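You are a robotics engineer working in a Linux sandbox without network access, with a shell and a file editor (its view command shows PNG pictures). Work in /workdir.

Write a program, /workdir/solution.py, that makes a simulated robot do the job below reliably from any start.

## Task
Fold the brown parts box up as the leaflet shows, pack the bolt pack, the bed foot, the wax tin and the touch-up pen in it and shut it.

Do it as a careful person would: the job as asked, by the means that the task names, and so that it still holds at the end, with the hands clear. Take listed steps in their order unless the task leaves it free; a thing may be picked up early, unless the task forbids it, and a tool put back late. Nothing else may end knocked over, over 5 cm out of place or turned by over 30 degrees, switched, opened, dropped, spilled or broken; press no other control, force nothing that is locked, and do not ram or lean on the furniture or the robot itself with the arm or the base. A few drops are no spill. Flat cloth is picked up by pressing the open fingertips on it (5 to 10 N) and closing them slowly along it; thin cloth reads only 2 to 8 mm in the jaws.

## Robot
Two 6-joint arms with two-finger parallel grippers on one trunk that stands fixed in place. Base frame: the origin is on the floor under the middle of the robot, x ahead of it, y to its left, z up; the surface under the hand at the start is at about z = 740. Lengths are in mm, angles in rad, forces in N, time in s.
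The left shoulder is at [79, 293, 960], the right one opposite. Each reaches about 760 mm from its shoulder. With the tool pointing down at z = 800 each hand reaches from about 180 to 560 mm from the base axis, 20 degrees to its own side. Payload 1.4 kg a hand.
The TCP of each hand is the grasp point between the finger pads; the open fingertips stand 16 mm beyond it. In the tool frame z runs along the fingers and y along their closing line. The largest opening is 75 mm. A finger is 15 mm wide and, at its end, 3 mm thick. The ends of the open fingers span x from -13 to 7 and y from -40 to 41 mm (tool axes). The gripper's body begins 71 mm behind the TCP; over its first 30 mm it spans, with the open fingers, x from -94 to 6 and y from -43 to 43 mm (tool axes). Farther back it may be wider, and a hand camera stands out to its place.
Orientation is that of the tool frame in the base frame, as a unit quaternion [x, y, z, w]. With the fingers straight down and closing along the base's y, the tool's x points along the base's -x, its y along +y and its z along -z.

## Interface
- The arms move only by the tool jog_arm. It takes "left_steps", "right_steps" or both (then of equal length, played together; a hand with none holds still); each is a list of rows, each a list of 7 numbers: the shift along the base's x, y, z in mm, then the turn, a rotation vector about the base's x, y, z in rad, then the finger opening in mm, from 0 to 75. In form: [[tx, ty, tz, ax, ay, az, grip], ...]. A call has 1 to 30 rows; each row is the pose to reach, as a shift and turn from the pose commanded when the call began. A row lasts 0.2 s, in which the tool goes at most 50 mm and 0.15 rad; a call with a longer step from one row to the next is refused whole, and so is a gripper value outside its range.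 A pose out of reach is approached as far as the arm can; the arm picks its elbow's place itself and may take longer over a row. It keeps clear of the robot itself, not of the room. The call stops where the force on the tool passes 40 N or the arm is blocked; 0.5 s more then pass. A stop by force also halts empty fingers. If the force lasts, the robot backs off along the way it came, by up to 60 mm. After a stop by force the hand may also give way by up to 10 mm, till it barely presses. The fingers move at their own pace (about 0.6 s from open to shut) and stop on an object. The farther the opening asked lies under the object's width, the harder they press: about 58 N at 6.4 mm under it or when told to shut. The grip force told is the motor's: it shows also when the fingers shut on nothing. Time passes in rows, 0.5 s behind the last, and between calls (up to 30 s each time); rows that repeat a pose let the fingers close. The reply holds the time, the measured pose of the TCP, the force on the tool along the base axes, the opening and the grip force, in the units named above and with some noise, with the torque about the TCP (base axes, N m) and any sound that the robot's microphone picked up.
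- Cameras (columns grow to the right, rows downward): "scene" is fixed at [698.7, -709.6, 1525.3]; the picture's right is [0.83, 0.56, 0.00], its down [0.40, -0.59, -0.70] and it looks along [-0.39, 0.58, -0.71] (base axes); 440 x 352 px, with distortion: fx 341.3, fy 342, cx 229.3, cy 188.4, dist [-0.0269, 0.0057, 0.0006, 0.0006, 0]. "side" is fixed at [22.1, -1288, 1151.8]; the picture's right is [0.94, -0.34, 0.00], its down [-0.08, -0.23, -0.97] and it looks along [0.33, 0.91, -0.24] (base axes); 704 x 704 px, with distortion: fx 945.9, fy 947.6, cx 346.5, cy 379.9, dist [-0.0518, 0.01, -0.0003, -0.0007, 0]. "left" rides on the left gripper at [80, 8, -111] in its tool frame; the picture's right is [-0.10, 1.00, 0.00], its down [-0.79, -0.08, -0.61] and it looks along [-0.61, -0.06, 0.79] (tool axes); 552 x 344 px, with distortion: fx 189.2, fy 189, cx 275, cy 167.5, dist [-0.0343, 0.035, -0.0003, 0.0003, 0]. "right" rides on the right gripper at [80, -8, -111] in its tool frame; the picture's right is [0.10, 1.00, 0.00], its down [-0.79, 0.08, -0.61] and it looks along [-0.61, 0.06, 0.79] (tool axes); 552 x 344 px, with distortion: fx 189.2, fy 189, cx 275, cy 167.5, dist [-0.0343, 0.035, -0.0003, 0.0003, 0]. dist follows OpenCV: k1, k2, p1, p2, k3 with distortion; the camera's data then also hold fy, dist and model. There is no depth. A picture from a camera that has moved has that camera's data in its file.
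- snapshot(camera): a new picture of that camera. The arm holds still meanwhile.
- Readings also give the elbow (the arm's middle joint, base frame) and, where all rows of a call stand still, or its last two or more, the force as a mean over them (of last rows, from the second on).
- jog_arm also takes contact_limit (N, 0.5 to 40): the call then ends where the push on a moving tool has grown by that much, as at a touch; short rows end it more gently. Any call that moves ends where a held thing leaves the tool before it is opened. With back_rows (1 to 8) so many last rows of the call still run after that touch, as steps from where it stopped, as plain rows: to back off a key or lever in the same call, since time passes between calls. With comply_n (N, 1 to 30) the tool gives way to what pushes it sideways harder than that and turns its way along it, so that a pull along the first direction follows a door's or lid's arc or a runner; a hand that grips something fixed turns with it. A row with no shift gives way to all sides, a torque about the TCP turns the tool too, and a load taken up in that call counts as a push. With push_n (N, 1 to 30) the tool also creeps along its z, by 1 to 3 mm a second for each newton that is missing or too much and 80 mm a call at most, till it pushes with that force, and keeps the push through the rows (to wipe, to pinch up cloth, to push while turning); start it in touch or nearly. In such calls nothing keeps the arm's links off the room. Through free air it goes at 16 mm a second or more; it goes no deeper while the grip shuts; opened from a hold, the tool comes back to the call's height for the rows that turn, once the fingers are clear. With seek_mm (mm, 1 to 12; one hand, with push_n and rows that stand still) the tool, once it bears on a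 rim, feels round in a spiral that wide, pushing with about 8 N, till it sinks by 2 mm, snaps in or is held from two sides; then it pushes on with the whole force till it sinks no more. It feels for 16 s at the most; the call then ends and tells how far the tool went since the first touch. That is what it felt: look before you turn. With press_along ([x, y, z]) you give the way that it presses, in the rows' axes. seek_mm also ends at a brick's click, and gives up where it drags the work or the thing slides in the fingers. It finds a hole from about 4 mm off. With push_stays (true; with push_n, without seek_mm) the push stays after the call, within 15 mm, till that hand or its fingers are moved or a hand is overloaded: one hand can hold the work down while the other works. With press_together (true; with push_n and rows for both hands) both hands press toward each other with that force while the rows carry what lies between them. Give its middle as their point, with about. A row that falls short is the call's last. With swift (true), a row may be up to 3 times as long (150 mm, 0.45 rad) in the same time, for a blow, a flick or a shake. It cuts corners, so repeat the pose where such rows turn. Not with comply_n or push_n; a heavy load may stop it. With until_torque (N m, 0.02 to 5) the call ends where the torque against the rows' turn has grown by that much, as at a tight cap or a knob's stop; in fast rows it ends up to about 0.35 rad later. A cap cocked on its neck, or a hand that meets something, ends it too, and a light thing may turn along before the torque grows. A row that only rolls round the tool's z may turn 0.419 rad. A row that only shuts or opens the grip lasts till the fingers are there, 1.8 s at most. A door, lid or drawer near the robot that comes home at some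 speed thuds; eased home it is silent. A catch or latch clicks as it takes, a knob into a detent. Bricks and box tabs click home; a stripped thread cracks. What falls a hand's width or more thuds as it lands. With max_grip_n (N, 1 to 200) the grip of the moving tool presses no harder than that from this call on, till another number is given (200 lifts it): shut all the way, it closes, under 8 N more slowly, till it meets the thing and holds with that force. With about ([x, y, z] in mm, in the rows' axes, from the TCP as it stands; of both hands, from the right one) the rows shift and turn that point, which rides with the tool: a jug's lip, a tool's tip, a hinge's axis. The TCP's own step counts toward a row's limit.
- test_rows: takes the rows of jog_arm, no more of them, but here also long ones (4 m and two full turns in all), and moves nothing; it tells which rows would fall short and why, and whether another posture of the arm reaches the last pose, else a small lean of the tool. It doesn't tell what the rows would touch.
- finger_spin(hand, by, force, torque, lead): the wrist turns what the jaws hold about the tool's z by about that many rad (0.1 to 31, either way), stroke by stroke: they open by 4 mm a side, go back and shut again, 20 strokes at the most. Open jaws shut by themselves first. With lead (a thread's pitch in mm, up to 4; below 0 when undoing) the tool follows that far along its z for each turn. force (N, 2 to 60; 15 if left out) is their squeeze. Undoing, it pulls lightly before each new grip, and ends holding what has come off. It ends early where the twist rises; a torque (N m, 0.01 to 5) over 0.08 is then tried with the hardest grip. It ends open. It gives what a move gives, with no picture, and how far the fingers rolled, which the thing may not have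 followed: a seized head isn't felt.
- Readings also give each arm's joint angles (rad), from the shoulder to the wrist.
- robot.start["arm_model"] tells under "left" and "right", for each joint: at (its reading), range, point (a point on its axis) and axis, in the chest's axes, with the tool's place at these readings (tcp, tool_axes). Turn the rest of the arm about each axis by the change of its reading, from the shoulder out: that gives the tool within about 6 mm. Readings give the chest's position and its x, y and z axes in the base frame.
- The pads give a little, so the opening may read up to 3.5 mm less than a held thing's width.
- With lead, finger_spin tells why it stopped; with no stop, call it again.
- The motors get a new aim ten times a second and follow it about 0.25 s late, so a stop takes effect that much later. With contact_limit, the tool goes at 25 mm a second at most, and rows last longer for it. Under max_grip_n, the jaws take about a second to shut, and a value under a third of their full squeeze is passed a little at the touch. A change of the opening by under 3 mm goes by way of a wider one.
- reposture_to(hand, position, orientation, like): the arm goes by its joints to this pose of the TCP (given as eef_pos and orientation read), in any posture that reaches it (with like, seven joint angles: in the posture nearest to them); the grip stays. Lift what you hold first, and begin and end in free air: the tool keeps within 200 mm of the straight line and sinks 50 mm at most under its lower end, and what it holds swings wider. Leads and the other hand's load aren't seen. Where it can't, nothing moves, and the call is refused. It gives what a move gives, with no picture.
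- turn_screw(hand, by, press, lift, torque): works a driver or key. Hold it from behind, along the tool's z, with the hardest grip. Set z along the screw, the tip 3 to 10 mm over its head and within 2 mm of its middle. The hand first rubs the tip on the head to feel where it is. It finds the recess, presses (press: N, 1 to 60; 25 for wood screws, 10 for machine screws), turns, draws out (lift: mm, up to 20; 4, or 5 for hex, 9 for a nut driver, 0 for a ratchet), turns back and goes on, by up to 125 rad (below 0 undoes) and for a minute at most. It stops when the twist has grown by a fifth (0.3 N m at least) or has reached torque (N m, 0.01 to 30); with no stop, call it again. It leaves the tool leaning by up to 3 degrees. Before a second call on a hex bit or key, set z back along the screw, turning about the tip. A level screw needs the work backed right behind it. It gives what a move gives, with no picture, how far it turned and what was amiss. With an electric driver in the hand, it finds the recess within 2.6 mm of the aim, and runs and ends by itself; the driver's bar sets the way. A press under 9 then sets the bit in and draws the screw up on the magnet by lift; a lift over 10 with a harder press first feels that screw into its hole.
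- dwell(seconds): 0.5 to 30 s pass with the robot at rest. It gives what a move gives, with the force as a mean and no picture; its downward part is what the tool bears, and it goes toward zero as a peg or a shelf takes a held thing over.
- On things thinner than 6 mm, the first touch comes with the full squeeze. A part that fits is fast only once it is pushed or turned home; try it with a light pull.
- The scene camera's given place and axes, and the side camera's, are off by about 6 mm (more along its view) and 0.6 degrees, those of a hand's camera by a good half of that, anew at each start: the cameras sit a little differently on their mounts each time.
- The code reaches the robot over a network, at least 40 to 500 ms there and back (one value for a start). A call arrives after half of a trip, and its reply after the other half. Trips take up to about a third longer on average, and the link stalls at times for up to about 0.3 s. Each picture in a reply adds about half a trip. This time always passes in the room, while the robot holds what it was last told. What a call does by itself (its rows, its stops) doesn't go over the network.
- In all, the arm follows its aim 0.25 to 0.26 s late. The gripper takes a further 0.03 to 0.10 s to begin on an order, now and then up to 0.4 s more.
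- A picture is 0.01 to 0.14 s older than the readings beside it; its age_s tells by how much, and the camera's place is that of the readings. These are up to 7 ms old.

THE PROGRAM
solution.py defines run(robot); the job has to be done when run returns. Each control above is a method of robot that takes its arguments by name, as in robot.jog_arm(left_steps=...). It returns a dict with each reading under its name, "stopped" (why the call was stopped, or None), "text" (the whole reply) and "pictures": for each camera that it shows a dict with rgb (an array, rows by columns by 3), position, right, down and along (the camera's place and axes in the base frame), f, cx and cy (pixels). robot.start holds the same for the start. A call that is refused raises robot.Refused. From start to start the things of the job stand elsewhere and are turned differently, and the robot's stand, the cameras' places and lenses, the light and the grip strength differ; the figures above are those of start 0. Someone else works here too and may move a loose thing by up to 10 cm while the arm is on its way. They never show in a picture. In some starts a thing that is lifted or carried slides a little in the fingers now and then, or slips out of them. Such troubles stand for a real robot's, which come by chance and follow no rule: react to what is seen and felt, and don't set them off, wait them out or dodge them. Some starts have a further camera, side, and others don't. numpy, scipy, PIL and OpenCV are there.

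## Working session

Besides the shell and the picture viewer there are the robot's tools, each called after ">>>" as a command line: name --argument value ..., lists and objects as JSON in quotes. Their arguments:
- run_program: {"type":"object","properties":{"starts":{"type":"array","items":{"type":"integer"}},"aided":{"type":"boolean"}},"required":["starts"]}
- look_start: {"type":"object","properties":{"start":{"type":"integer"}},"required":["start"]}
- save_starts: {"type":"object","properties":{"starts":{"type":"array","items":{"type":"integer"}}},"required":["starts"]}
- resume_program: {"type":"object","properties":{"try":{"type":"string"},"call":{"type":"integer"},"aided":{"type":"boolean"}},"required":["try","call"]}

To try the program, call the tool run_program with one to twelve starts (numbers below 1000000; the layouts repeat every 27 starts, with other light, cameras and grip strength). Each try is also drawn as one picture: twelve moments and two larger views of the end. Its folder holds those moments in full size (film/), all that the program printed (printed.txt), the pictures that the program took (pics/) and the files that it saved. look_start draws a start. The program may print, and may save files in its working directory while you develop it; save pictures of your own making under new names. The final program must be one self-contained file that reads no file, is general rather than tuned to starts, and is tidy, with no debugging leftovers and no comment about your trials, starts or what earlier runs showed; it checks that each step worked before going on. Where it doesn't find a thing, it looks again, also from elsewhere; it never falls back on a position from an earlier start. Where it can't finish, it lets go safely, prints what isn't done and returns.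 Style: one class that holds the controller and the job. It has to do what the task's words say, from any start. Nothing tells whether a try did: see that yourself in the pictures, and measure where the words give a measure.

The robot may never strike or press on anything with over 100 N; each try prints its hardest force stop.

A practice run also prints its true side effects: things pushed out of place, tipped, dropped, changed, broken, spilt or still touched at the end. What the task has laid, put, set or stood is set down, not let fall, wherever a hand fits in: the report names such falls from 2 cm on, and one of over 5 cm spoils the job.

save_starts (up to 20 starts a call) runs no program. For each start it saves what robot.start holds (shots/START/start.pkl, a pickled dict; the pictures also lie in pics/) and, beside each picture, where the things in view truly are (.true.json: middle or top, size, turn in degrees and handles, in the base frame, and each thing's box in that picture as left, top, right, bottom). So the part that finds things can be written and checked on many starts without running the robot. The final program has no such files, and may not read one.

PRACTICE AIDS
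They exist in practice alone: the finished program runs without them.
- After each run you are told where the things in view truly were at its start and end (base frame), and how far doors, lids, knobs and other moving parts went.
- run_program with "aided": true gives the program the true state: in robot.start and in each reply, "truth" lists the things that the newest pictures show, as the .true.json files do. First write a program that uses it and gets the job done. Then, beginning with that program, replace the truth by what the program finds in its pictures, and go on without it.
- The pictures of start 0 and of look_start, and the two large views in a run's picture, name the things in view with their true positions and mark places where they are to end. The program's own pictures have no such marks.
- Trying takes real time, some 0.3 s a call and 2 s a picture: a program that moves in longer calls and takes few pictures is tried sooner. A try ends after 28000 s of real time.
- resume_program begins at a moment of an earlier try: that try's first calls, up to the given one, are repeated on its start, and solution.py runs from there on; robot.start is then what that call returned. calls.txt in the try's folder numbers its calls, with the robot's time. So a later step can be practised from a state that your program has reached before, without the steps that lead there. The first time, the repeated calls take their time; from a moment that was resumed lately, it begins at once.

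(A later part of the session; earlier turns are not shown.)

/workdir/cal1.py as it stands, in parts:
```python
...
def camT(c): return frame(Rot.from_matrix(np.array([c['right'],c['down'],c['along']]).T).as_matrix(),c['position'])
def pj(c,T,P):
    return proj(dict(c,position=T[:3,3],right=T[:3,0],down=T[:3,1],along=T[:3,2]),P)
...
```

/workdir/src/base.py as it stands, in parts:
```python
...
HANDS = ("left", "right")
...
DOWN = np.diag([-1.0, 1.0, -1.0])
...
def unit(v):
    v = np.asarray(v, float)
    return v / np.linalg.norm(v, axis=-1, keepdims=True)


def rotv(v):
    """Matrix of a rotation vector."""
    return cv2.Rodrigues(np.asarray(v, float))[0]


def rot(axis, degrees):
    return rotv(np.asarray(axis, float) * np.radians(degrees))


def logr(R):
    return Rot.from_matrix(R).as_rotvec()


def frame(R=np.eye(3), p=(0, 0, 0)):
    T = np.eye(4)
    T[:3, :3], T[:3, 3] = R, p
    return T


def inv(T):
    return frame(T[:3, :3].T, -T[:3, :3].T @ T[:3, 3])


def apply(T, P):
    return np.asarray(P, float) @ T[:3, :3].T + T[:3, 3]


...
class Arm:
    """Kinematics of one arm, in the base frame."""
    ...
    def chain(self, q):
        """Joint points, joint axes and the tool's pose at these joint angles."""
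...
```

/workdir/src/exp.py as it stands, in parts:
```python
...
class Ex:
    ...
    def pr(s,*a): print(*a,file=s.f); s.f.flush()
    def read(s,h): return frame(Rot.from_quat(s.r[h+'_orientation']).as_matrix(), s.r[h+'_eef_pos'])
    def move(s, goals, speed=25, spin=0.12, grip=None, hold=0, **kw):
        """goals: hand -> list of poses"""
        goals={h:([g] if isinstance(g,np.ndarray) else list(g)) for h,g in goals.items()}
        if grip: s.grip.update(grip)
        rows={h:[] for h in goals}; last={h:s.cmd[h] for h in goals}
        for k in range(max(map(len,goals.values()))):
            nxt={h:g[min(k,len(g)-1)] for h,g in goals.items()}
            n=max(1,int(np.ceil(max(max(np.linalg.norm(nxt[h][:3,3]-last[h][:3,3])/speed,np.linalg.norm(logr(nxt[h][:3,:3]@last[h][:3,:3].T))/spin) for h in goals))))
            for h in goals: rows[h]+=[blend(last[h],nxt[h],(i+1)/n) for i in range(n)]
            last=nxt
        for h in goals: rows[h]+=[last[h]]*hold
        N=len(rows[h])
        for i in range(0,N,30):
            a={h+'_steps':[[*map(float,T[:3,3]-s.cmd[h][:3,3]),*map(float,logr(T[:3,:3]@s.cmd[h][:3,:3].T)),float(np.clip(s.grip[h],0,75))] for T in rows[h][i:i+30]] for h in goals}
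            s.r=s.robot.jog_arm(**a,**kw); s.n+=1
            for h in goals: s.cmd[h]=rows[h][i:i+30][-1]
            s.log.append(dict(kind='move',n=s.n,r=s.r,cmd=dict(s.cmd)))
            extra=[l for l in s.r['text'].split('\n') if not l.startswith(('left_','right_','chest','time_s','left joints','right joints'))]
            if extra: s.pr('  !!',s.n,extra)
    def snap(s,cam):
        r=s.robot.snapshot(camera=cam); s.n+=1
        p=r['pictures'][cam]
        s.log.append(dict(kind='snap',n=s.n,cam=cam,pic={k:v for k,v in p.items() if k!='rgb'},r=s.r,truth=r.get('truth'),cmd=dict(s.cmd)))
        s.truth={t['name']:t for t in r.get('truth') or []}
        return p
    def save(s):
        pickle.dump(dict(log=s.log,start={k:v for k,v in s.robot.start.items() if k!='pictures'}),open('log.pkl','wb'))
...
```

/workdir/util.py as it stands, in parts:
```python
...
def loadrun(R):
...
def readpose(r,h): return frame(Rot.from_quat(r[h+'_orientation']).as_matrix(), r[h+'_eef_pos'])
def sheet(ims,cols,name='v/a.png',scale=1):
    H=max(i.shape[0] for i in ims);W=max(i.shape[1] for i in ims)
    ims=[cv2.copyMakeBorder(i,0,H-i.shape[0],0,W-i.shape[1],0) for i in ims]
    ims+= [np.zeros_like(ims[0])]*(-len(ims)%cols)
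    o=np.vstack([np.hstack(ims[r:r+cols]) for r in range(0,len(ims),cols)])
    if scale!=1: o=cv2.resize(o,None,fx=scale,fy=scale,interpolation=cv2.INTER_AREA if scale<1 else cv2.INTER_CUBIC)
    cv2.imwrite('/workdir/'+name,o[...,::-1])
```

View /workdir/v/a.png

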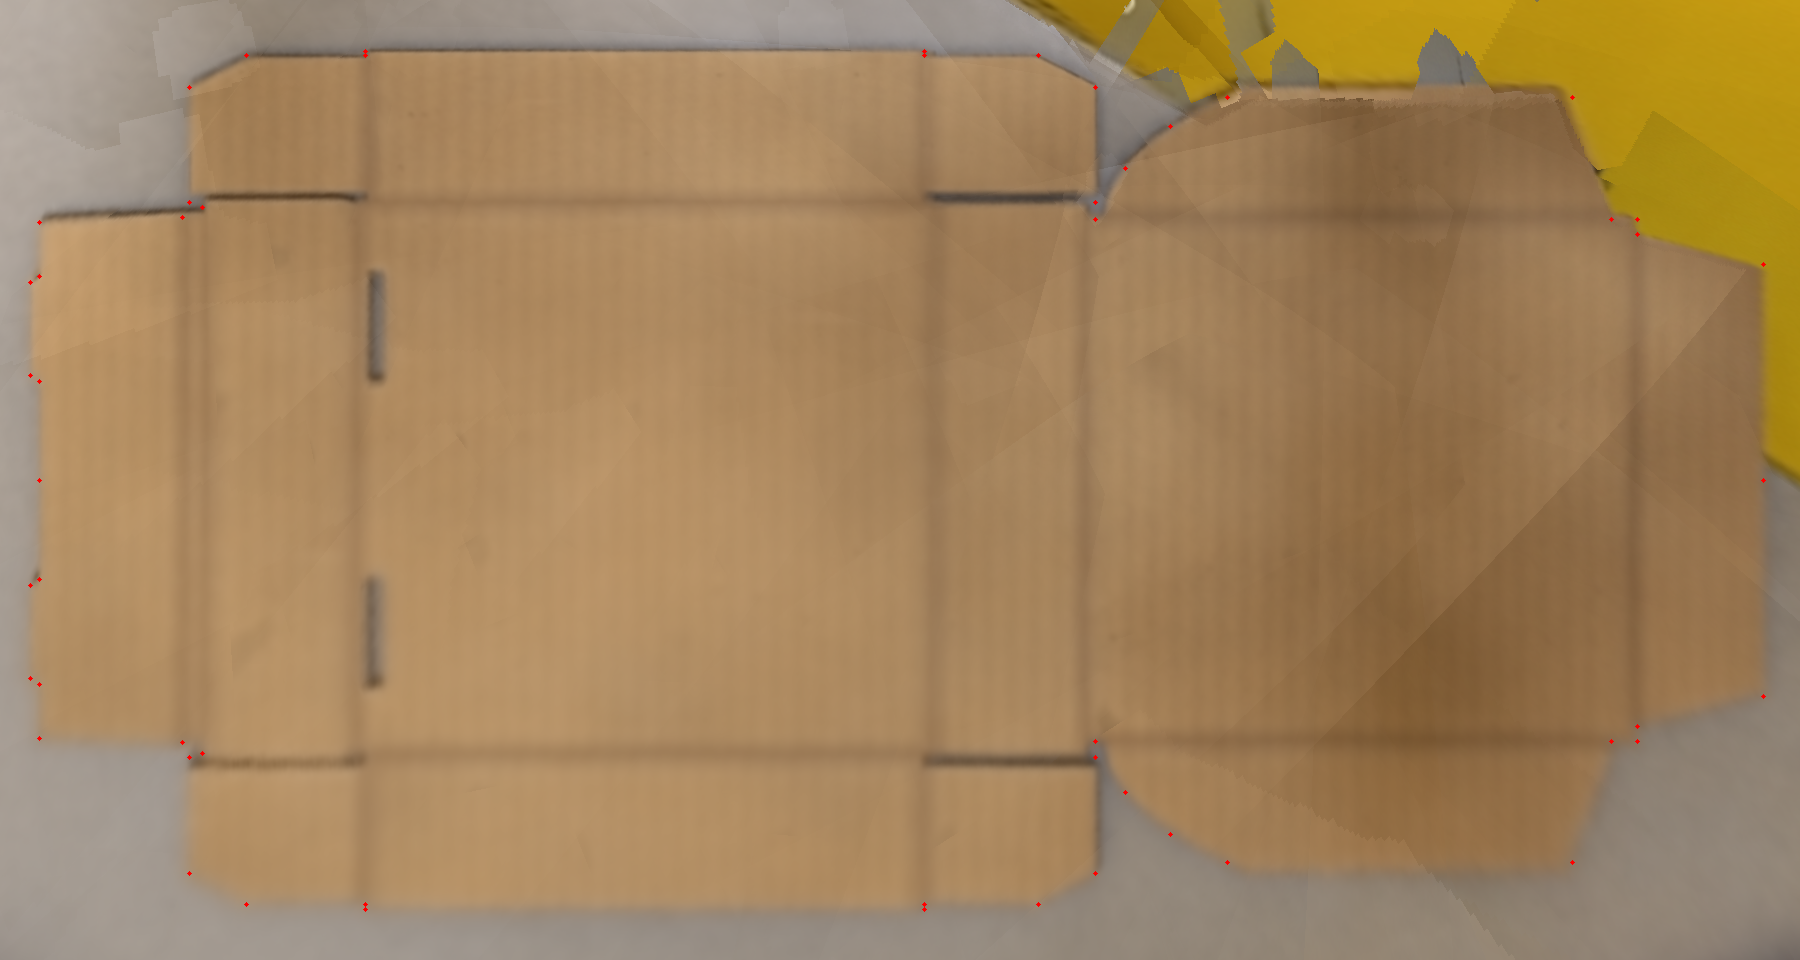

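```bash
cd /workdir; python3 - <<'E'
import re
s=open('cal1.py').read()
s=re.sub(r"half=.*\n","half=[(0,-201.7),(31,-201.7),(35,-204.7),(67,-204.7),(71,-201.7),(86.5,-201.7),(89.5,-154.3),(93,-147.4),(95,-151.8),(132,-151.8),(141.5,-133),(141.5,-93.2),(143,-93.2),(143,93.2),(141.5,93.2),(141.5,131),(132,150.4),(95,150.4),(87,153),(104,161.5),(118,177),(130.5,199),(130.5,307),(87,323),(87,330.7),(82,330.7),(71.5,372.7),(0,372.7)]\n",s,1)
open('cal1.py','w').write(s)
E
python3 cal1.py 2>/dev/null >/dev/null; cat > cal2.py <<'E'
from cal1 import *
d=loadrun(5); out=pickle.load(open('cal5.pkl','rb'))
moves=[l for l in d['log'] if l['kind']=='move']
np.set_printoptions(precision=2,suppress=True,linewidth=200)
for h in HANDS:
    arm=Arm(d['start']['arm_model'][h],np.array([0,0,960.]))
    D=[o for o in out if o[0]==h]
    qs=[np.array(o[1][h+'_joint angles'])[Arm.USED] for o in D]
    print('fk vs read',np.std([arm.chain(q)[2][:3,3]-readpose(o[1],h)[:3,3] for q,o in zip(qs,D)],0),np.mean([arm.chain(q)[2][:3,3]-readpose(o[1],h)[:3,3] for q,o in zip(qs,D)],0),'mount',np.mean([o[4][:3,3] for o in D],0),np.std([o[4][:3,3] for o in D],0))
    sg=np.sign(np.diff([qs[0]]+qs,axis=0))
    cols=[];A=[];b=[]
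    for q,o,s in zip(qs,D,sg):
        P,Ax,T=arm.chain(q); C=camT(o[2]); 
        tw=lambda a,p:np.r_[a,np.cross(a,C[:3,3]-p)]*np.pi/180
        F={}
        F['mount']=[tw(C[:3,i],C[:3,3]) for i in range(3)]+[np.r_[0,0,0,C[:3,i]] for i in range(3)]
        F['joint']=[tw(Ax[i],P[i]) for i in range(5)]
        F['baset']=[np.r_[0,0,0,a] for a in (X,Y,Z)]
        F['baser']=[tw(a,P[0]) for a in (X,Y)]
        F['tcprot']=[tw(a,T[:3,3]) for a in (X,Y,Z)]
        ms=[(1,1.5,(P[1]+P[2])/2),(2,1.0,(P[2]+P[3])/2),(3,.47,P[4]),(4,.4,P[5]),(5,.7,apply(T,[-44,0,-85]))]
        tau=[sum(m*np.cross(p-P[j],-9.8*Z)@Ax[j]/1000 for k,m,p in ms if k>=j) for j in range(6)]
        F['sag']=[tw(Ax[j],P[j])*tau[j] for j in (1,2,3,4)]
        F['gsign']=[tw(Ax[j],P[j])*np.tanh(tau[j]/.1) for j in (3,4)]
        F['back']=[tw(Ax[j],P[j])*s[j] for j in range(6)]
        cols.append(F)
        Pw,tg,n=o[5]
        def res(x): return ((pj(o[2],frame(rotv(x[:3])@o[3][:3,:3],o[3][:3,3]+x[3:]),Pw)-tg)*n).sum(1)
        r0=res(np.zeros(6));w=abs(r0)<1
        J=np.array([(res(np.eye(6)[i]*1e-4)-r0)/1e-4 for i in range(6)]).T[w]
        A.append(J);b.append(np.r_[logr(o[3][:3,:3]@C[:3,:3].T),o[3][:3,3]-C[:3,3]])
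    for use in (['mount'],['mount','joint'],['mount','joint','baset'],['mount','tcprot','baset'],['mount','joint','tcprot','baset'],['mount','joint','sag'],['mount','joint','sag','baset'],['mount','joint','sag','gsign','baset'],['mount','joint','sag','gsign','baset','tcprot'],['mount','joint','sag','gsign','baset','baser'],['mount','joint','sag','gsign','baset','back']):
        M=[np.array(sum((F[u] for u in use),[])).T for F in cols]
        AA=np.vstack([a@m for a,m in zip(A,M)]);bb=np.concatenate([a@v for a,v in zip(A,b)])
        x=np.linalg.solve(AA.T@AA+np.eye(AA.shape[1])*.3,AA.T@bb)
        E=np.array([v-m@x for v,m in zip(b,M)]); tip=np.array([e[3:]+np.cross(e[:3],readpose(o[1],h)[:3,3]-o[2]['position']) for e,o in zip(E,D)])
        print(h,use,'px',round(np.std(AA@x-bb),3),'rot',np.degrees(E[:,:3].std(0)),'tip',tip.std(0)); 
        if len(use)>2: print('     ',x)
E
python3 cal2.py
```

```text
fk vs read [0.38 0.22 0.36] [-0.01  0.   -0.02] mount [  80.44    8.13 -110.9 ] [0.53 0.25 0.28]
left ['mount'] px 2.249 rot [0.58 0.34 0.54] tip [1.58 2.86 2.15]
left ['mount', 'joint'] px 1.244 rot [0.32 0.27 0.4 ] tip [1.26 2.5  1.67]
left ['mount', 'joint', 'baset'] px 1.005 rot [0.31 0.26 0.38] tip [1.41 2.37 1.17]
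      [ 0.06  0.04 -0.35 -0.38 -1.64  0.39 -0.05  0.75 -0.23 -1.62  0.33 -6.44  0.79  4.24]
left ['mount', 'tcprot', 'baset'] px 1.218 rot [0.29 0.36 0.38] tip [1.59 2.62 2.16]
      [ 0.05  0.19 -0.3  -1.18 -0.49  1.79 -0.27 -1.56  0.14 -3.06 -1.55  0.53]
left ['mount', 'joint', 'tcprot', 'baset'] px 0.887 rot [0.3  0.36 0.36] tip [1.56 2.44 1.44]
      [ 0.17  0.41 -0.63 -1.4  -0.34  0.84 -0.32  1.08 -0.62 -0.95 -0.12  0.21 -1.05 -0.57 -7.22 -0.35  4.21]
left ['mount', 'joint', 'sag'] px 0.976 rot [0.33 0.3  0.39] tip [1.32 2.54 1.3 ]
      [-0.04  0.27 -0.56 -1.1  -0.81 -0.11  0.38 -1.6   1.31 -1.42  0.42  0.1  -0.01 -0.25  0.23]
left ['mount', 'joint', 'sag', 'baset'] px 0.912 rot [0.33 0.32 0.39] tip [1.42 2.48 1.26]
      [ 0.08 -0.08 -0.35 -0.07 -0.04 -0.15 -0.02 -1.91  0.83 -0.98  0.59  0.11 -0.02 -0.18 -0.15 -3.77 -2.6  -3.72]
left ['mount', 'joint', 'sag', 'gsign', 'baset'] px 0.905 rot [0.33 0.32 0.4 ] tip [1.42 2.49 1.27]
      [ 0.06 -0.06 -0.38 -0.06 -0.19  0.14  0.01 -1.98  0.78 -0.4   0.62  0.12 -0.02 -0.15 -1.01 -0.48  0.19 -3.89 -2.29 -4.16]
left ['mount', 'joint', 'sag', 'gsign', 'baset', 'tcprot'] px 0.837 rot [0.3  0.35 0.36] tip [1.53 2.48 1.45]
      [ 0.1   0.38 -0.65 -1.08 -0.5   1.29 -0.18 -0.72  0.02 -0.38 -0.01  0.07  0.04 -0.11 -0.86 -0.38  0.24 -4.8  -1.71  0.32  0.35 -0.89 -0.43]
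left ['mount', 'joint', 'sag', 'gsign', 'baset', 'baser'] px 0.721 rot [0.32 0.39 0.36] tip [1.55 2.5  1.28]
      [ 0.08  0.36 -0.54 -0.73 -1.72  3.22  0.1   0.32  0.28 -0.54 -0.03  0.06 -0.05  0.27 -0.53 -0.51  0.29 -7.   -0.61 -3.05  0.04 -1.78]
left ['mount', 'joint', 'sag', 'gsign', 'baset', 'back'] px 0.635 rot [0.32 0.28 0.42] tip [1.43 2.17 1.21]
      [-0.01 -0.08 -0.48  0.26  0.77 -1.39  0.09 -2.1   0.95 -0.32  0.62  0.14 -0.1   0.05 -0.42 -0.51  0.05 -2.83 -1.82 -5.54 -0.15 -0.07 -0.    0.01 -0.04  0.04]
fk vs read [0.21 0.23 0.32] [-0.04  0.01  0.01] mount [  80.13   -8.19 -110.86] [0.39 0.22 0.17]
right ['mount'] px 2.264 rot [0.63 0.91 0.37] tip [1.71 2.15 2.96]
right ['mount', 'joint'] px 0.889 rot [0.27 0.42 0.19] tip [1.5  1.82 2.36]
right ['mount', 'joint', 'baset'] px 0.857 rot [0.27 0.42 0.19] tip [1.64 1.82 2.32]
      [-0.07 -0.59  0.24 -0.67 -0.3  -0.21  0.68  0.36  0.46 -0.54  2.05 -0.05  0.23  4.45]
right ['mount', 'tcprot', 'baset'] px 1.118 rot [0.19 0.45 0.31] tip [1.41 2.01 2.46]
      [ 0.4  -1.78  1.29  1.09  0.48  2.27 -1.98 -1.7   1.18 -3.5  -0.08  0.92]
right ['mount', 'joint', 'tcprot', 'baset'] px 0.717 rot [0.14 0.41 0.17] tip [1.53 1.6  2.29]
      [ 0.2  -0.69  0.49 -0.94  1.5   0.36  0.73  0.39  0.06  0.16  1.73 -0.15 -0.95 -0.07 -0.36 -0.08  2.23]
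right ['mount', 'joint', 'sag'] px 0.781 rot [0.25 0.39 0.17] tip [1.3  1.63 2.27]
      [ 0.03 -0.48  0.2  -0.99 -0.26  1.37  0.64 -1.16  0.52 -0.42  2.05  0.06  0.03  0.4   0.03]
right ['mount', 'joint', 'sag', 'baset'] px 0.748 rot [0.25 0.41 0.18] tip [1.55 1.52 2.31]
      [-0.01 -0.45  0.23 -1.17  1.   -0.78  0.6  -2.48  1.56 -0.07  2.08  0.12 -0.03  0.19  0.04  3.42  3.04 -4.  ]
right ['mount', 'joint', 'sag', 'gsign', 'baset'] px 0.722 rot [0.25 0.41 0.17] tip [1.52 1.52 2.31]
      [-0.02 -0.43  0.22 -1.17  0.85 -0.67  0.59 -2.29  1.32 -0.06  2.08  0.11 -0.01  0.22 -1.69 -0.04  0.37  2.88  2.7  -3.69]
right ['mount', 'joint', 'sag', 'gsign', 'baset', 'tcprot'] px 0.58 rot [0.16 0.42 0.17] tip [1.31 1.42 2.21]
      [ 0.14 -0.41  0.27 -1.74  0.58  1.4   0.75 -1.68  0.92  0.14  1.76  0.08  0.04  0.15 -0.54  0.15  0.31  3.    1.99 -0.75 -0.05 -0.94 -0.42]
right ['mount', 'joint', 'sag', 'gsign', 'baset', 'baser'] px 0.541 rot [0.16 0.4  0.18] tip [1.25 1.45 2.32]
      [ 0.09 -0.47  0.38 -1.42 -0.37  1.82  0.47 -0.71  0.85 -0.18  1.93  0.08  0.01  0.39 -0.32 -0.17  0.3  -0.96  3.41 -2.18  0.16 -1.17]
right ['mount', 'joint', 'sag', 'gsign', 'baset', 'back'] px 0.634 rot [0.26 0.41 0.15] tip [1.33 1.41 2.31]
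      [-0.04 -0.39  0.09 -1.33  0.93 -0.92  0.45 -1.68  0.69 -0.01  2.02  0.1  -0.01  0.26 -1.17  0.    0.24  0.49  2.31 -3.85 -0.14 -0.05 -0.02  0.   -0.02  0.03]<stdin>:3: DeprecationWarning: 'count' is passed as positional argument
```

```bash
cd /workdir
python3 - <<'E'
s=open('src/exp.py').read()
s=s.replace("""        if grip: s.grip.update(grip)
""","""        grip={h:np.atleast_1d(grip[h] if grip and h in grip else s.grip[h]) for h in goals}; gr={h:[] for h in goals}
""")
s=s.replace("""            last=nxt
""","""            for h in goals: s.grip[h]=grip[h][min(k,len(grip[h])-1)]; gr[h]+=[s.grip[h]]*n
            last=nxt
""")
s=s.replace("rows[h]+=[last[h]]*hold","rows[h]+=[last[h]]*hold; gr[h]+=[s.grip[h]]*hold")
s=s.replace("float(np.clip(s.grip[h],0,75))] for T in rows[h][i:i+30]]","float(np.clip(g,0,75))] for T,g in zip(rows[h][i:i+30],gr[h][i:i+30])]")
s=s.replace("    def save(s):","""    def box(s,r=None):
        T={t['name']:t for t in (r or s.r)['truth']}; b=T['brown parts box']
        return frame(rot(Z,b['yaw']),[*b['centre'][:2],740])
    def show(s,tag,h,B=None):
        T={t['name'][16:]:t for t in s.r['truth'] if t['name'].startswith('brown')}
        ab=lambda n:''.join(w[0] for w in n.split()) if n!='lid flap' else 'flap'
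        Bi=inv(s.B if B is None else B); rd=s.read(h); f=lambda v,d=0:'['+' '.join(f'{x:.{d}f}' for x in v)+']'
        b=T.get('')
        s.pr(s.n,tag,h[0],'tip',f(apply(Bi@rd,[0,0,16])),'lag',f(Bi[:3,:3]@(rd[:3,3]-s.cmd[h][:3,3])),f(np.degrees(Bi[:3,:3]@logr(rd[:3,:3]@s.cmd[h][:3,:3].T))),'F',f(Bi[:3,:3]@s.r[h+'_wrist_force']),'g',s.r[h+'_opening'],round(s.r[h+'_grip_force']),
          'box',b and (f(apply(Bi,b['centre'])),int(b['yaw']),b['tilt']),' '.join(f"{ab(n)}={t['now']:.0f}" for n,t in sorted(T.items()) if abs(t.get('now',0))>0))
    def save(s):""")
s+='''
def tool(z,x,at,point=(0,0,16)):
    z=unit(z); x=unit(np.asarray(x,float)-z*(z@x)); R=np.c_[x,np.cross(z,x),z]
    return frame(R,np.asarray(at,float)-R@point)
def sd(a): return np.sin(np.radians(a))
def cd(a): return np.cos(np.radians(a))
'''
open('src/exp.py','w').write(s)
E
cat > e2.py <<'E'
def main(e):
    e.B=B=e.box(); h='right'
    e.move({'left':frame(DOWN,[300,400,950])})
    s=-1
    # tool x = -Y ; z=-Z -> y = z cross x = -X ; inner finger is at tool y = s*g/2
    def P(lean,g,xin,z,y=0): return B@tool([s*sd(lean),0,-cd(lean)],-Y,[s*xin,y,z],(0,s*g/2,16))
    e.move({h:[P(-5,75,80,60)]},grip={h:75},hold=1); e.snap(h); e.show('above',h)
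    for z in (20,10,5,0,-5,-10):
        e.move({h:[P(-5,75,80,z)]},speed=8); e.show(f'z{z}',h)
    e.snap(h)
    for lean,g in ((-5,64),(-2,60),(2,56),(6,52),(12,48),(20,44),(25,38),(25,30),(20,20),(10,10),(0,0)):
        e.move({h:[P(lean,g,min(88,80+(64-g)*.5),-12)]},grip={h:g},spin=.04,hold=1); e.show(f'l{lean} g{g}',h)
        if g in (52,38,0): e.snap(h); e.snap('scene')
    for lean in (0,20,40):
        e.move({h:[P(lean,0,91,0)]},grip={h:0},spin=.06,hold=1); e.show(f'bend{lean}',h)
        e.move({h:[P(lean,0,91,2),P(0,0,91,8),P(0,50,86,8)]},grip={h:[10,10,50]},spin=.06,hold=3); e.show(f'open',h)
        e.r=e.robot.dwell(seconds=5); e.n+=1; e.show('dwell',h)
        e.move({h:[P(0,0,91,3)]},grip={h:0},hold=3)
    e.move({h:[P(0,50,86,8),P(0,50,86,100)]},grip={h:50}); e.show('up',h); e.snap(h); e.snap('scene')
E
cat src/base.py src/exp.py e2.py > solution.py
```

```text
(no output)
```

>>> run_program --starts '[20]' --aided true

```text
start 20: the program ran to its end; ended at 67 s after 42 calls; force stops 1, the hardest at 40 N; side effects: none; picture: runs/006_start20/film.png
truly, at the start (base frame, mm): brown parts box middle [390.0, 10.0, 741.0], turned -5.0 degrees; bolt pack middle [640.0, -359.0, 751.0], turned 83.0 degrees; brown parts box inside top [390.0, 12.0, 743.0], turned -5.0 degrees; bed foot middle [376.0, -290.0, 751.0], turned -102.0 degrees; wax tin middle [506.0, 474.0, 750.0], turned -141.0 degrees; touch-up pen middle [358.0, 450.0, 749.0], turned 121.0 degrees; brown parts box left front ear middle [263.0, -102.0, 741.0], turned to -0.0 degrees (shut 90.0, open 0.0); brown parts box front wall middle [380.0, -112.0, 741.0], turned to -0.0 degrees (shut 90.0, open 0.0); brown parts box back wall middle [400.0,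 132.0, 741.0], turned to -0.0 degrees (shut 90.0, open 0.0); brown parts box wall top middle [377.0, -141.0, 741.0], turned to -0.0 degrees (shut 90.0, open 0.0); brown parts box left back ear middle [283.0, 141.0, 741.0], turned to 0.0 degrees (shut 90.0, open 0.0); brown parts box lid middle [410.0, 248.0, 741.0], turned to 0.0 degrees (shut 90.0, open 0.0); brown parts box left lid wing middle [303.0, 261.0, 741.0], turned to 0.0 degrees (shut 90.0, open 0.0); brown parts box inner wall middle [375.0, -169.0, 741.0], turned to 0.0 degrees (shut 90.0, open 0.0); brown parts box left side middle [273.0, 20.0, 741.0], turned to 0.0 degrees (shut 90.0, open 0.0); brown parts box right back ear middle [517.0, 122.0, 741.0], turned to 0.0 degrees (shut 90.0, open 0.0)
truly, at the end (base frame, mm): brown parts box middle [393.0, 10.0, 741.0], turned -3.0 degrees; bolt pack middle [640.0, -359.0, 751.0], turned 83.0 degrees; brown parts box inside top [394.0, 12.0, 743.0], turned -3.0 degrees; bed foot middle [376.0, -290.0, 751.0], turned -102.0 degrees; wax tin middle [506.0, 474.0, 750.0], turned -141.0 degrees; touch-up pen middle [358.0, 450.0, 749.0], turned 121.0 degrees; brown parts box left side middle [276.0, 16.0, 742.0], turned to 0.0 degrees (shut 90.0, open 0.0); brown parts box left back ear middle [283.0, 138.0, 742.0], turned to 0.8 degrees (shut 90.0, open 0.0); brown parts box left front ear middle [270.0, -106.0, 742.0], turned to 0.7 degrees (shut 90.0, open 0.0); brown parts box back wall middle [400.0, 132.0, 741.0], turned to 0.0 degrees (shut 90.0, open 0.0); brown parts box front wall middle [387.0, -112.0, 742.0], turned to 0.2 degrees (shut 90.0, open 0.0); brown parts box wall top middle [386.0, -141.0, 742.0], turned to -0.0 degrees (shut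 90.0, open 0.0); brown parts box lid flap middle [412.0, 361.0, 742.0], turned to 0.0 degrees (shut 90.0, open 0.0); brown parts box left lid wing middle [299.0, 258.0, 742.0], turned to 0.0 degrees (shut 90.0, open 0.0); brown parts box inner wall middle [384.0, -169.0, 742.0], turned to -0.0 degrees (shut 90.0, open 0.0); brown parts box right side middle [510.0, 4.0, 742.0], turned to 0.0 degrees (shut 90.0, open 0.0)
truly, parts that move: brown parts box left front ear turns from 90 (shut) to 0 (open) degrees: -0 at the start, -0 to 0.7 on the way, 0.7 at the end; brown parts box front wall turns from 90 (shut) to 0 (open) degrees: -0 at the start, -0 to 0.4 on the way, 0.2 at the end; brown parts box back wall turns from 90 (shut) to 0 (open) degrees: -0 at the start, -0 to -0 on the way, 0 at the end; brown parts box wall top turns from 90 (shut) to 0 (open) degrees: -0 at the start, -0 to -0 on the way, -0 at the end; brown parts box left back ear turns from 90 (shut) to 0 (open) degrees: 0 at the start, 0 to 0.8 on the way, 0.8 at the end; brown parts box lid turns from 90 (shut) to 0 (open) degrees: 0 at the start, 0 to 0 on the way, 0 at the end; brown parts box left lid wing turns from 90 (shut) to 0 (open) degrees: 0 at the start, 0 to 0 on the way, 0 at the end; brown parts box inner wall turns from 90 (shut) to 0 (open) degrees: 0 at the start, 0 to 0 on the way, -0 at the end
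```

```bash
cd /workdir; cat > last.sh <<'E'
#!/bin/bash
# print the log of the newest run and make a sheet of its pictures
R=$(ls -d runs/* | sort -V | tail -1); echo $R; cut -c1-260 $R/log.txt
python3 -c "
from util import *
d=loadrun('$R'); 
if d['snaps']: sheet([cv2.putText(l['pic']['rgb'].copy(),str(l['n']),(5,20),0,.6,(255,0,0),2) for l in d['snaps']][-12:],3)"
E
chmod +x last.sh; ./last.sh
```

```text
runs/006_start20
3 above r tip [-117 1 58] lag [1 1 1] [0 0 -0] F [-3 -5 1] g 74.7 0 box ('[0 0 1]', -5, 0) 
4 z20 r tip [-117 2 19] lag [1 2 2] [0 0 -0] F [1 0 1] g 74.7 0 box ('[0 0 1]', -5, 0) 
5 z10 r tip [-117 2 9] lag [1 2 2] [0 0 -0] F [-1 -2 1] g 74.7 0 box ('[0 0 1]', -5, 0) 
6 z5 r tip [-117 3 4] lag [0 3 3] [0 0 -0] F [-0 -0 0] g 74.7 0 box ('[0 0 1]', -5, 0) 
7 z0 r tip [-117 3 2] lag [1 3 6] [0 0 -0] F [-0 -1 3] g 74.7 0 box ('[0 0 1]', -5, 0) 
8 z-5 r tip [-117 4 1] lag [-0 3 10] [0 0 -0] F [0 0 7] g 74.6 0 box ('[0 0 1]', -5, 0) 
9 z-10 r tip [-116 3 1] lag [1 3 14] [0 -0 -0] F [-1 -0 7] g 74.6 0 box ('[0 0 1]', -5, 0) 
  !! 11 ['stops so far: 1, the hardest at 40 N', 'stopped in row 2 (right hand): the force on the tool passed its limit at 40 N (the readings are from after the stop); the commanded pose is now the measured one']
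11 l-5 g64 r tip [-117 2 3] lag [-5 2 18] [-0 -1 -0] F [2 6 -1] g 71.6 0 box ('[-6 0 1]', -5, 0) fw=0 lbe=1 lfe=1 ls=0
  !! 12 ['stops so far: 1, the hardest at 40 N']
12 l-2 g60 r tip [-122 2 5] lag [-10 2 18] [-0 -0 -0] F [-3 -2 1] g 59.8 1 box ('[-9 0 1]', -5, 0) fw=0 lbe=1 lfe=1 ls=2
  !! 13 ['stops so far: 1, the hardest at 40 N']
13 l2 g56 r tip [-118 2 7] lag [-6 2 18] [-0 -1 -0] F [-1 -2 0] g 56.0 0 box ('[-2 2 1]', -4, 0) fw=0 lbe=1 lfe=1 ls=1
  !! 14 ['stops so far: 1, the hardest at 40 N']
14 l6 g52 r tip [-118 2 10] lag [-6 2 19] [-0 -1 -0] F [-2 -3 0] g 52.0 0 box ('[-1 2 1]', -4, 0) fw=0 lbe=1 lfe=1 ls=1
  !! 17 ['stops so far: 1, the hardest at 40 N']
17 l12 g48 r tip [-118 2 13] lag [-7 2 20] [-0 -1 -0] F [-2 -3 2] g 48.0 0 box ('[-1 2 1]', -4, 0) fw=0 lbe=1 lfe=1 ls=1
  !! 18 ['stops so far: 1, the hardest at 40 N']
18 l20 g44 r tip [-117 2 17] lag [-8 2 21] [-0 -0 -0] F [-3 -3 2] g 43.9 0 box ('[-1 2 1]', -4, 0) fw=0 lbe=1 lfe=1 ls=1
  !! 19 ['stops so far: 1, the hardest at 40 N']
19 l25 g38 r tip [-114 3 18] lag [-9 2 22] [0 0 -0] F [-3 -3 1] g 37.7 0 box ('[-1 2 1]', -4, 0) fw=0 lbe=1 lfe=1 ls=1
  !! 22 ['stops so far: 1, the hardest at 40 N']
22 l25 g30 r tip [-111 3 17] lag [-10 3 22] [-0 0 -0] F [-3 -3 2] g 30.0 0 box ('[-0 2 1]', -4, 0) fw=0 lbe=1 lfe=1 ls=1
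  !! 23 ['stops so far: 1, the hardest at 40 N']
23 l20 g20 r tip [-107 4 13] lag [-9 4 22] [0 1 -1] F [5 7 0] g 19.5 0 box ('[1 1 1]', -4, 0) fw=0 lbe=1 lfe=1 ls=1
  !! 24 ['stops so far: 1, the hardest at 40 N']
24 l10 g10 r tip [-102 3 9] lag [-9 3 20] [0 1 -0] F [2 2 2] g 9.0 0 box ('[2 1 1]', -3, 0) fw=0 lbe=1 lfe=1 ls=0
  !! 25 ['stops so far: 1, the hardest at 40 N']
25 l0 g0 r tip [-95 3 7] lag [-7 3 19] [0 1 -0] F [2 2 1] g 0.1 39 box ('[3 0 1]', -3, 0) fw=0 lbe=1 lfe=1
  !! 28 ['stops so far: 1, the hardest at 40 N']
28 bend0 r tip [-96 3 12] lag [-5 3 12] [0 0 -0] F [1 3 -1] g 0.1 39 box ('[3 0 1]', -3, 0) fw=0 lbe=1 lfe=1
  !! 29 ['stops so far: 1, the hardest at 40 N']
29 open r tip [-117 1 22] lag [-6 1 14] [-0 -0 -0] F [2 1 -1] g 49.8 0 box ('[3 0 1]', -3, 0) fw=0 lbe=1 lfe=1
30 dwell r tip [-117 0 22] lag [-6 1 14] [-0 -0 -0] F [1 1 -0] g 49.8 0 box ('[3 0 1]', -3, 0) fw=0 lbe=1 lfe=1
  !! 31 ['stops so far: 1, the hardest at 40 N']
  !! 32 ['stops so far: 1, the hardest at 40 N']
32 bend20 r tip [-96 2 18] lag [-5 2 18] [0 -1 -0] F [-2 -2 1] g 0.2 39 box ('[3 0 1]', -3, 0) fw=0 lbe=1 lfe=1 rbe=1
  !! 33 ['stops so far: 1, the hardest at 40 N']
33 open r tip [-115 2 23] lag [-4 2 15] [-0 0 0] F [2 3 -1] g 49.9 0 box ('[3 0 1]', -3, 0) fw=0 lbe=1 lfe=1
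34 dwell r tip [-115 2 23] lag [-4 2 15] [-0 0 0] F [2 2 0] g 49.9 0 box ('[3 0 1]', -3, 0) fw=0 lbe=1 lfe=1
  !! 35 ['stops so far: 1, the hardest at 40 N']
  !! 36 ['right hand out of reach, approached as far as the arm can: row 12 (row 12: joint 4 at its end (1 is at the shoulder); short by 3.0 mm and 0.07 rad)', 'stops so far: 1, the hardest at 40 N']
36 bend40 r tip [-98 2 18] lag [-8 1 19] [0 -5 -0] F [-3 -2 1] g 0.1 37 box ('[3 0 1]', -3, 0) fw=0 lbe=1 lfe=1 rbe=1
  !! 37 ['stops so far: 1, the hardest at 40 N']
37 open r tip [-116 0 22] lag [-6 0 14] [-0 -4 -0] F [1 2 0] g 50.1 0 box ('[3 0 1]', -3, 0) fw=0 lbe=1 lfe=1
38 dwell r tip [-116 0 22] lag [-6 0 14] [-0 -4 -0] F [1 2 -1] g 50.1 0 box ('[3 0 1]', -3, 0) fw=0 lbe=1 lfe=1
  !! 39 ['stops so far: 1, the hardest at 40 N']
  !! 40 ['stops so far: 1, the hardest at 40 N']
40 up r tip [-116 -2 112] lag [-6 -2 12] [-0 -4 -0] F [-2 -7 -2] g 50.2 0 box ('[3 0 1]', -3, 0) fw=0 lbe=1 lfe=1
```

View /workdir/v/a.png

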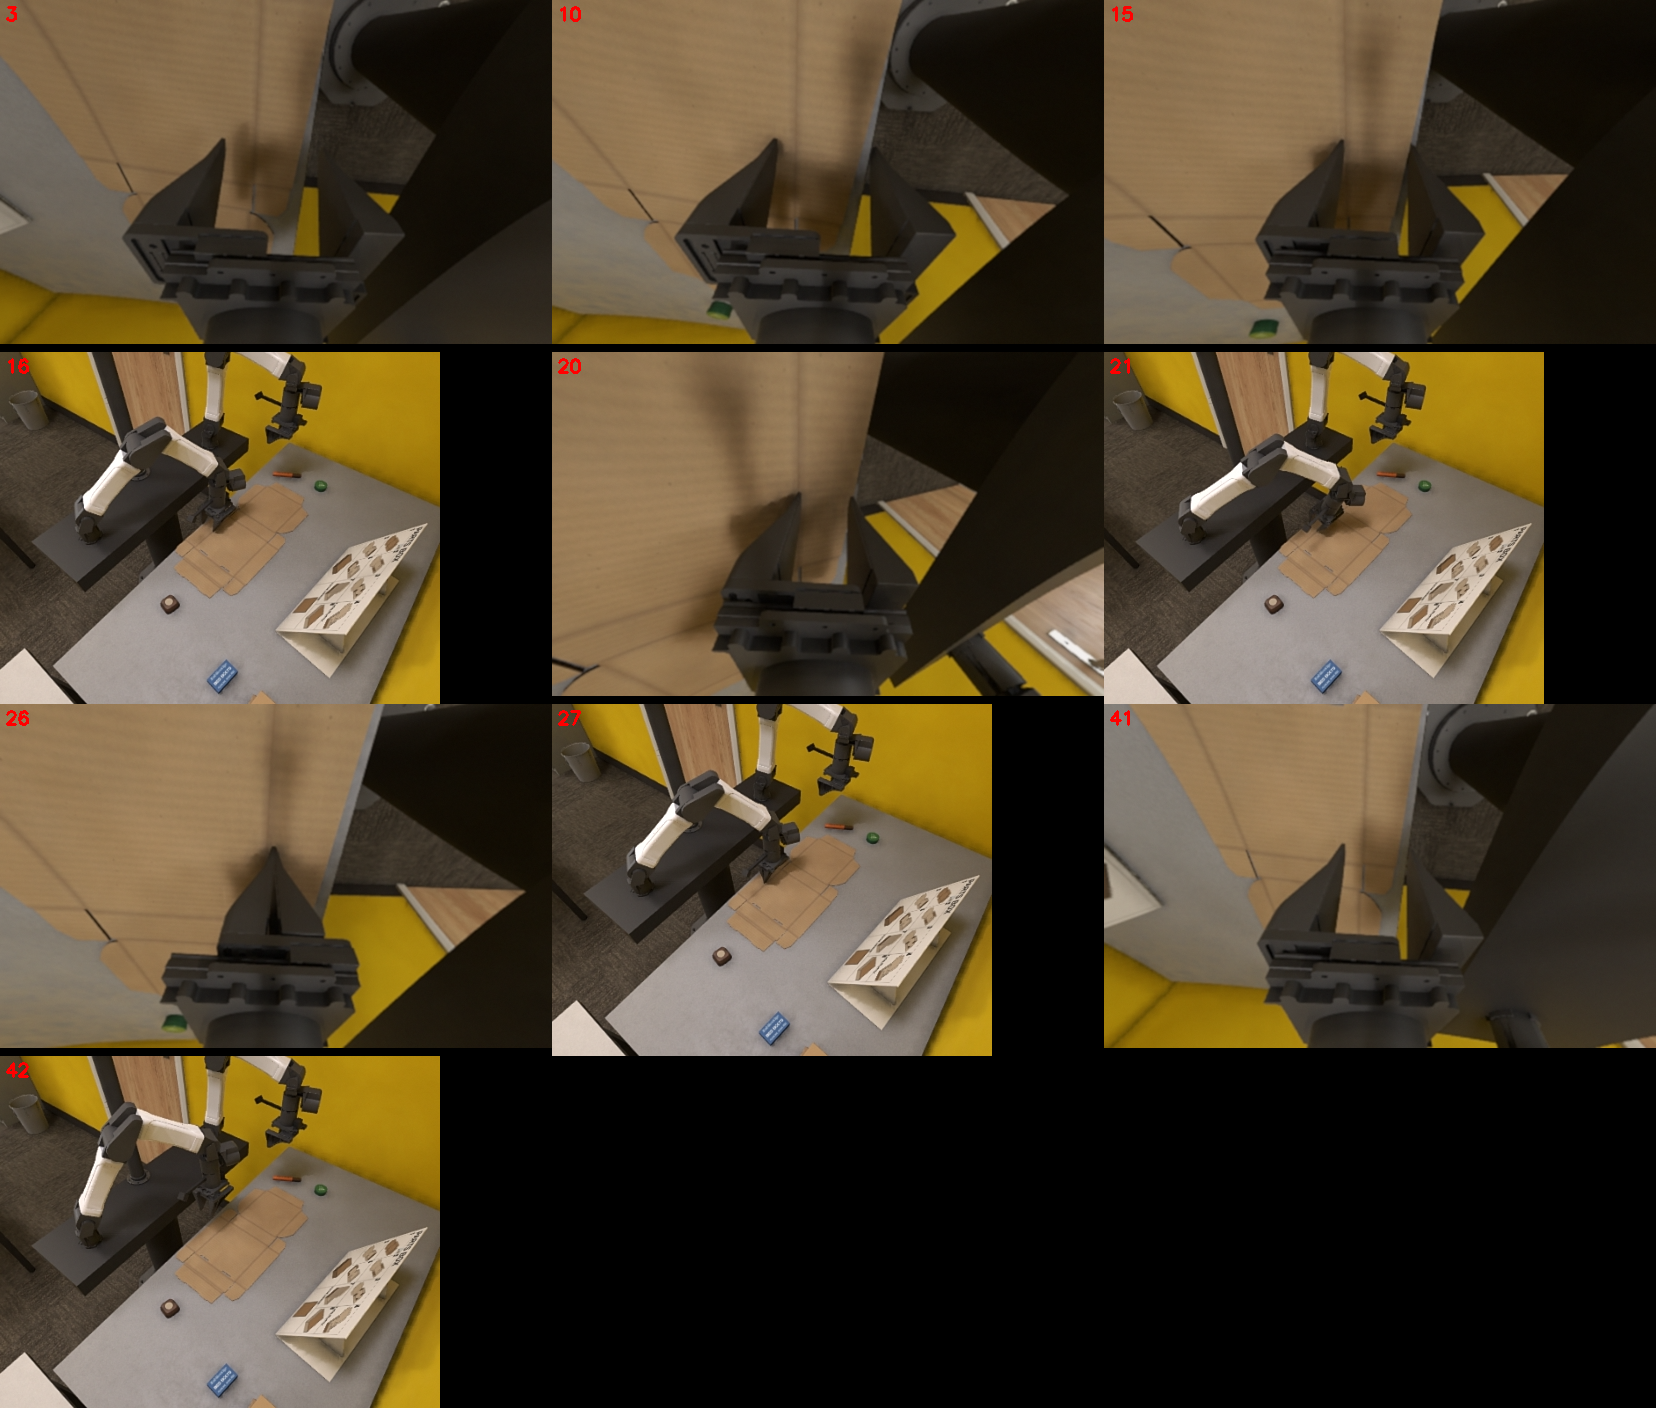

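```bash
cd /workdir; python3 - <<'E'
s=open('src/exp.py').read()
s=s.replace("'left joints','right joints')","'left joints','right joints','stops so far')")
s=s.replace("            if extra: s.pr('  !!',s.n,extra)\n","""            if extra: s.pr('  !!',s.n,extra)
            if s.r['stopped'] or 'out of reach' in s.r['text']:
                for h in goals: s.cmd[h]=s.read(h)
""")
s=s.replace("if abs(t.get('now',0))>0)","if abs(t.get('now',0))>1.4)")
open('src/exp.py','w').write(s)
E
sed -i 's/    s=-1/    s=1/; s/(0,s\*g\/2,16)/(0,s*g\/2,16)/' e2.py; cat src/base.py src/exp.py e2.py > solution.py
```

```text
(no output)
```

>>> run_program --starts '[17]' --aided true

```text
start 17: the program ran to its end; ended at 68 s after 42 calls; force stops 0; side effects: none; picture: runs/007_start17/film.png
truly, at the start (base frame, mm): brown parts box middle [319.0, -80.0, 741.0], turned 0.0 degrees; bolt pack middle [261.0, -455.0, 751.0], turned -179.0 degrees; brown parts box inside top [319.0, -79.0, 743.0], turned 0.0 degrees; bed foot middle [555.0, -230.0, 751.0], turned -174.0 degrees; wax tin middle [555.0, 91.0, 750.0], turned -40.0 degrees; touch-up pen middle [295.0, 347.0, 749.0], turned 89.0 degrees; brown parts box front wall middle [320.0, -203.0, 741.0], turned to -0.0 degrees (shut 90.0, open 0.0); brown parts box wall top middle [320.0, -232.0, 741.0], turned to -0.0 degrees (shut 90.0, open 0.0); brown parts box inner wall middle [320.0, -260.0, 741.0], turned to 0.0 degrees (shut 90.0, open 0.0); brown parts box right front ear middle [437.0, -202.0, 741.0], turned to -0.0 degrees (shut 90.0, open 0.0); brown parts box left front ear middle [203.0, -203.0, 741.0], turned to -0.0 degrees (shut 90.0, open 0.0); brown parts box right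 side middle [436.0, -80.0, 741.0], turned to 0.0 degrees (shut 90.0, open 0.0); brown parts box back wall middle [318.0, 42.0, 741.0], turned to -0.0 degrees (shut 90.0, open 0.0); brown parts box left back ear middle [201.0, 41.0, 741.0], turned to 0.0 degrees (shut 90.0, open 0.0); brown parts box left side middle [202.0, -81.0, 741.0], turned to 0.0 degrees (shut 90.0, open 0.0); brown parts box lid middle [318.0, 159.0, 741.0], turned to 0.0 degrees (shut 90.0, open 0.0)
truly, at the end (base frame, mm): brown parts box middle [317.0, -81.0, 741.0], turned 0.0 degrees; bolt pack middle [261.0, -455.0, 751.0], turned -179.0 degrees; brown parts box inside top [317.0, -79.0, 743.0], turned 0.0 degrees; bed foot middle [555.0, -230.0, 751.0], turned -174.0 degrees; wax tin middle [555.0, 91.0, 750.0], turned -40.0 degrees; touch-up pen middle [295.0, 347.0, 749.0], turned 89.0 degrees; brown parts box right side middle [434.0, -81.0, 742.0], turned to 0.0 degrees (shut 90.0, open 0.0); brown parts box right back ear middle [434.0, 41.0, 742.0], turned to 0.0 degrees (shut 90.0, open 0.0); brown parts box right front ear middle [434.0, -203.0, 742.0], turned to 0.0 degrees (shut 90.0, open 0.0); brown parts box back wall middle [317.0, 42.0, 742.0], turned to 0.0 degrees (shut 90.0, open 0.0); brown parts box front wall middle [317.0, -203.0, 742.0], turned to 0.0 degrees (shut 90.0, open 0.0); brown parts box wall top middle [317.0, -232.0, 742.0], turned to 0.0 degrees (shut 90.0, open 0.0); brown parts box inner wall middle [317.0, -260.0, 742.0], turned to 0.0 degrees (shut 90.0, open 0.0); brown parts box lid flap middle [317.0, 271.0, 741.0], turned to 0.0 degrees (shut 90.0, open 0.0); brown parts box left side middle [200.0, -81.0, 741.0], turned to -0.0 degrees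 (shut 90.0, open 0.0); brown parts box right lid wing middle [424.0, 162.0, 742.0], turned to 0.0 degrees (shut 90.0, open 0.0)
truly, parts that move: brown parts box front wall turns from 90 (shut) to 0 (open) degrees: -0 at the start, -0 to -0 on the way, 0 at the end; brown parts box wall top turns from 90 (shut) to 0 (open) degrees: -0 at the start, -0 to -0 on the way, 0 at the end; brown parts box inner wall turns from 90 (shut) to 0 (open) degrees: 0 at the start, 0 to 0 on the way, 0 at the end; brown parts box right front ear turns from 90 (shut) to 0 (open) degrees: -0 at the start, -0 to -0 on the way, 0 at the end; brown parts box left front ear turns from 90 (shut) to 0 (open) degrees: -0 at the start, -0 to -0 on the way, 0 at the end; brown parts box right side turns from 90 (shut) to 0 (open) degrees: 0 at the start, 0 to 0.1 on the way, 0 at the end; brown parts box back wall turns from 90 (shut) to 0 (open) degrees: -0 at the start, -0 to 0.1 on the way, 0 at the end; brown parts box left back ear turns from 90 (shut) to 0 (open) degrees: 0 at the start, 0 to 0.1 on the way, 0.1 at the end
```

```bash
cd /workdir; ./last.sh
```

```text
runs/007_start17
3 above r tip [118 -2 57] lag [0 -2 0] [-0 -0 -0] F [-4 -2 -0] g 75.0 0 box ('[0 0 1]', 0, 0) 
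4 z20 r tip [120 0 21] lag [2 0 4] [0 -0 -0] F [1 0 1] g 75.0 0 box ('[0 0 1]', 0, 0) 
5 z10 r tip [119 -1 10] lag [1 -1 3] [-0 -0 -0] F [-8 -5 1] g 75.0 0 box ('[0 0 1]', 0, 0) 
6 z5 r tip [119 -0 4] lag [2 -0 3] [0 -0 -0] F [1 0 1] g 75.0 0 box ('[0 0 1]', 0, 0) 
7 z0 r tip [119 0 3] lag [2 0 7] [0 -0 -0] F [1 1 1] g 75.0 0 box ('[0 0 1]', 0, 0) 
8 z-5 r tip [120 0 3] lag [2 0 11] [0 -0 -0] F [-0 -1 4] g 75.0 0 box ('[0 0 1]', 0, 0) 
9 z-10 r tip [120 -0 3] lag [3 -0 16] [0 -0 -0] F [1 1 7] g 75.0 0 box ('[0 0 1]', 0, 0) 
11 l-5 g64 r tip [116 0 3] lag [4 0 18] [0 -1 -0] F [4 2 8] g 64.0 0 box ('[2 -1 1]', 0, 0) 
12 l-2 g60 r tip [115 -0 5] lag [3 -0 18] [0 -0 -0] F [2 2 7] g 59.8 0 box ('[2 -1 1]', 0, 0) 
13 l2 g56 r tip [114 0 6] lag [2 0 17] [-0 -0 0] F [1 1 7] g 56.1 0 box ('[3 -1 1]', 1, 0) 
14 l6 g52 r tip [114 -1 6] lag [2 -1 16] [-0 -0 0] F [0 2 8] g 52.2 0 box ('[4 -1 1]', 1, 0) 
17 l12 g48 r tip [113 -1 8] lag [2 -1 15] [-1 -0 0] F [1 1 8] g 48.2 0 box ('[5 -1 1]', 1, 0) 
18 l20 g44 r tip [113 -1 10] lag [4 -1 14] [-1 -1 0] F [-1 1 7] g 43.8 0 box ('[6 -2 1]', 1, 0) 
19 l25 g38 r tip [112 -0 10] lag [6 -0 14] [-1 -2 0] F [-1 0 6] g 37.9 0 box ('[7 -2 1]', 1, 0) 
22 l25 g30 r tip [110 1 8] lag [8 1 13] [-1 -2 0] F [2 0 4] g 29.4 0 box ('[7 -2 1]', 1, 0) 
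23 l20 g20 r tip [108 1 5] lag [10 1 13] [-1 -3 0] F [-2 -4 4] g 19.5 0 box ('[7 -2 1]', 1, 0) 
24 l10 g10 r tip [107 2 3] lag [13 2 14] [-0 -4 -0] F [-1 -2 4] g 10.3 0 box ('[8 -2 1]', 1, 0) 
25 l0 g0 r tip [103 1 3] lag [14 1 15] [-0 -3 -0] F [-4 -4 5] g 0.1 40 box ('[9 -2 1]', 1, 0) 
28 bend0 r tip [96 0 4] lag [5 0 4] [-0 -2 0] F [-2 -1 2] g 0.1 40 box ('[8 -2 1]', 1, 0) 
29 open r tip [110 1 10] lag [-1 1 2] [-0 -0 0] F [-2 -1 -0] g 49.8 0 box ('[5 -2 1]', 1, 0) 
30 dwell r tip [111 1 10] lag [-1 1 2] [-0 -0 0] F [-3 -1 0] g 49.8 0 box ('[5 -2 1]', 1, 0) 
32 bend20 r tip [95 1 2] lag [4 1 1] [0 -1 -0] F [-2 -4 2] g 0.0 42 box ('[4 -2 1]', 0, 0) 
33 open r tip [111 -0 11] lag [-0 -0 3] [-0 -0 0] F [-3 -1 -1] g 50.2 0 box ('[1 -1 1]', 0, 0) 
34 dwell r tip [112 0 10] lag [0 0 2] [-0 -0 0] F [-2 -2 0] g 50.2 0 box ('[1 -1 1]', 0, 0) 
36 bend40 r tip [93 1 2] lag [2 0 2] [0 -0 0] F [-1 -2 3] g 0.0 43 box ('[1 -1 1]', 0, 0) 
37 open r tip [110 -0 10] lag [-1 -0 2] [-0 -0 0] F [-2 -1 1] g 50.0 0 box ('[0 -1 1]', 0, 0) 
38 dwell r tip [111 -0 10] lag [-0 -0 2] [0 -0 0] F [-2 -1 0] g 50.0 0 box ('[0 -1 1]', 0, 0) 
40 up r tip [110 -0 97] lag [-1 0 -3] [-0 0 0] F [-4 -3 -2] g 50.3 0 box ('[-2 -1 1]', 0, 0) 
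```

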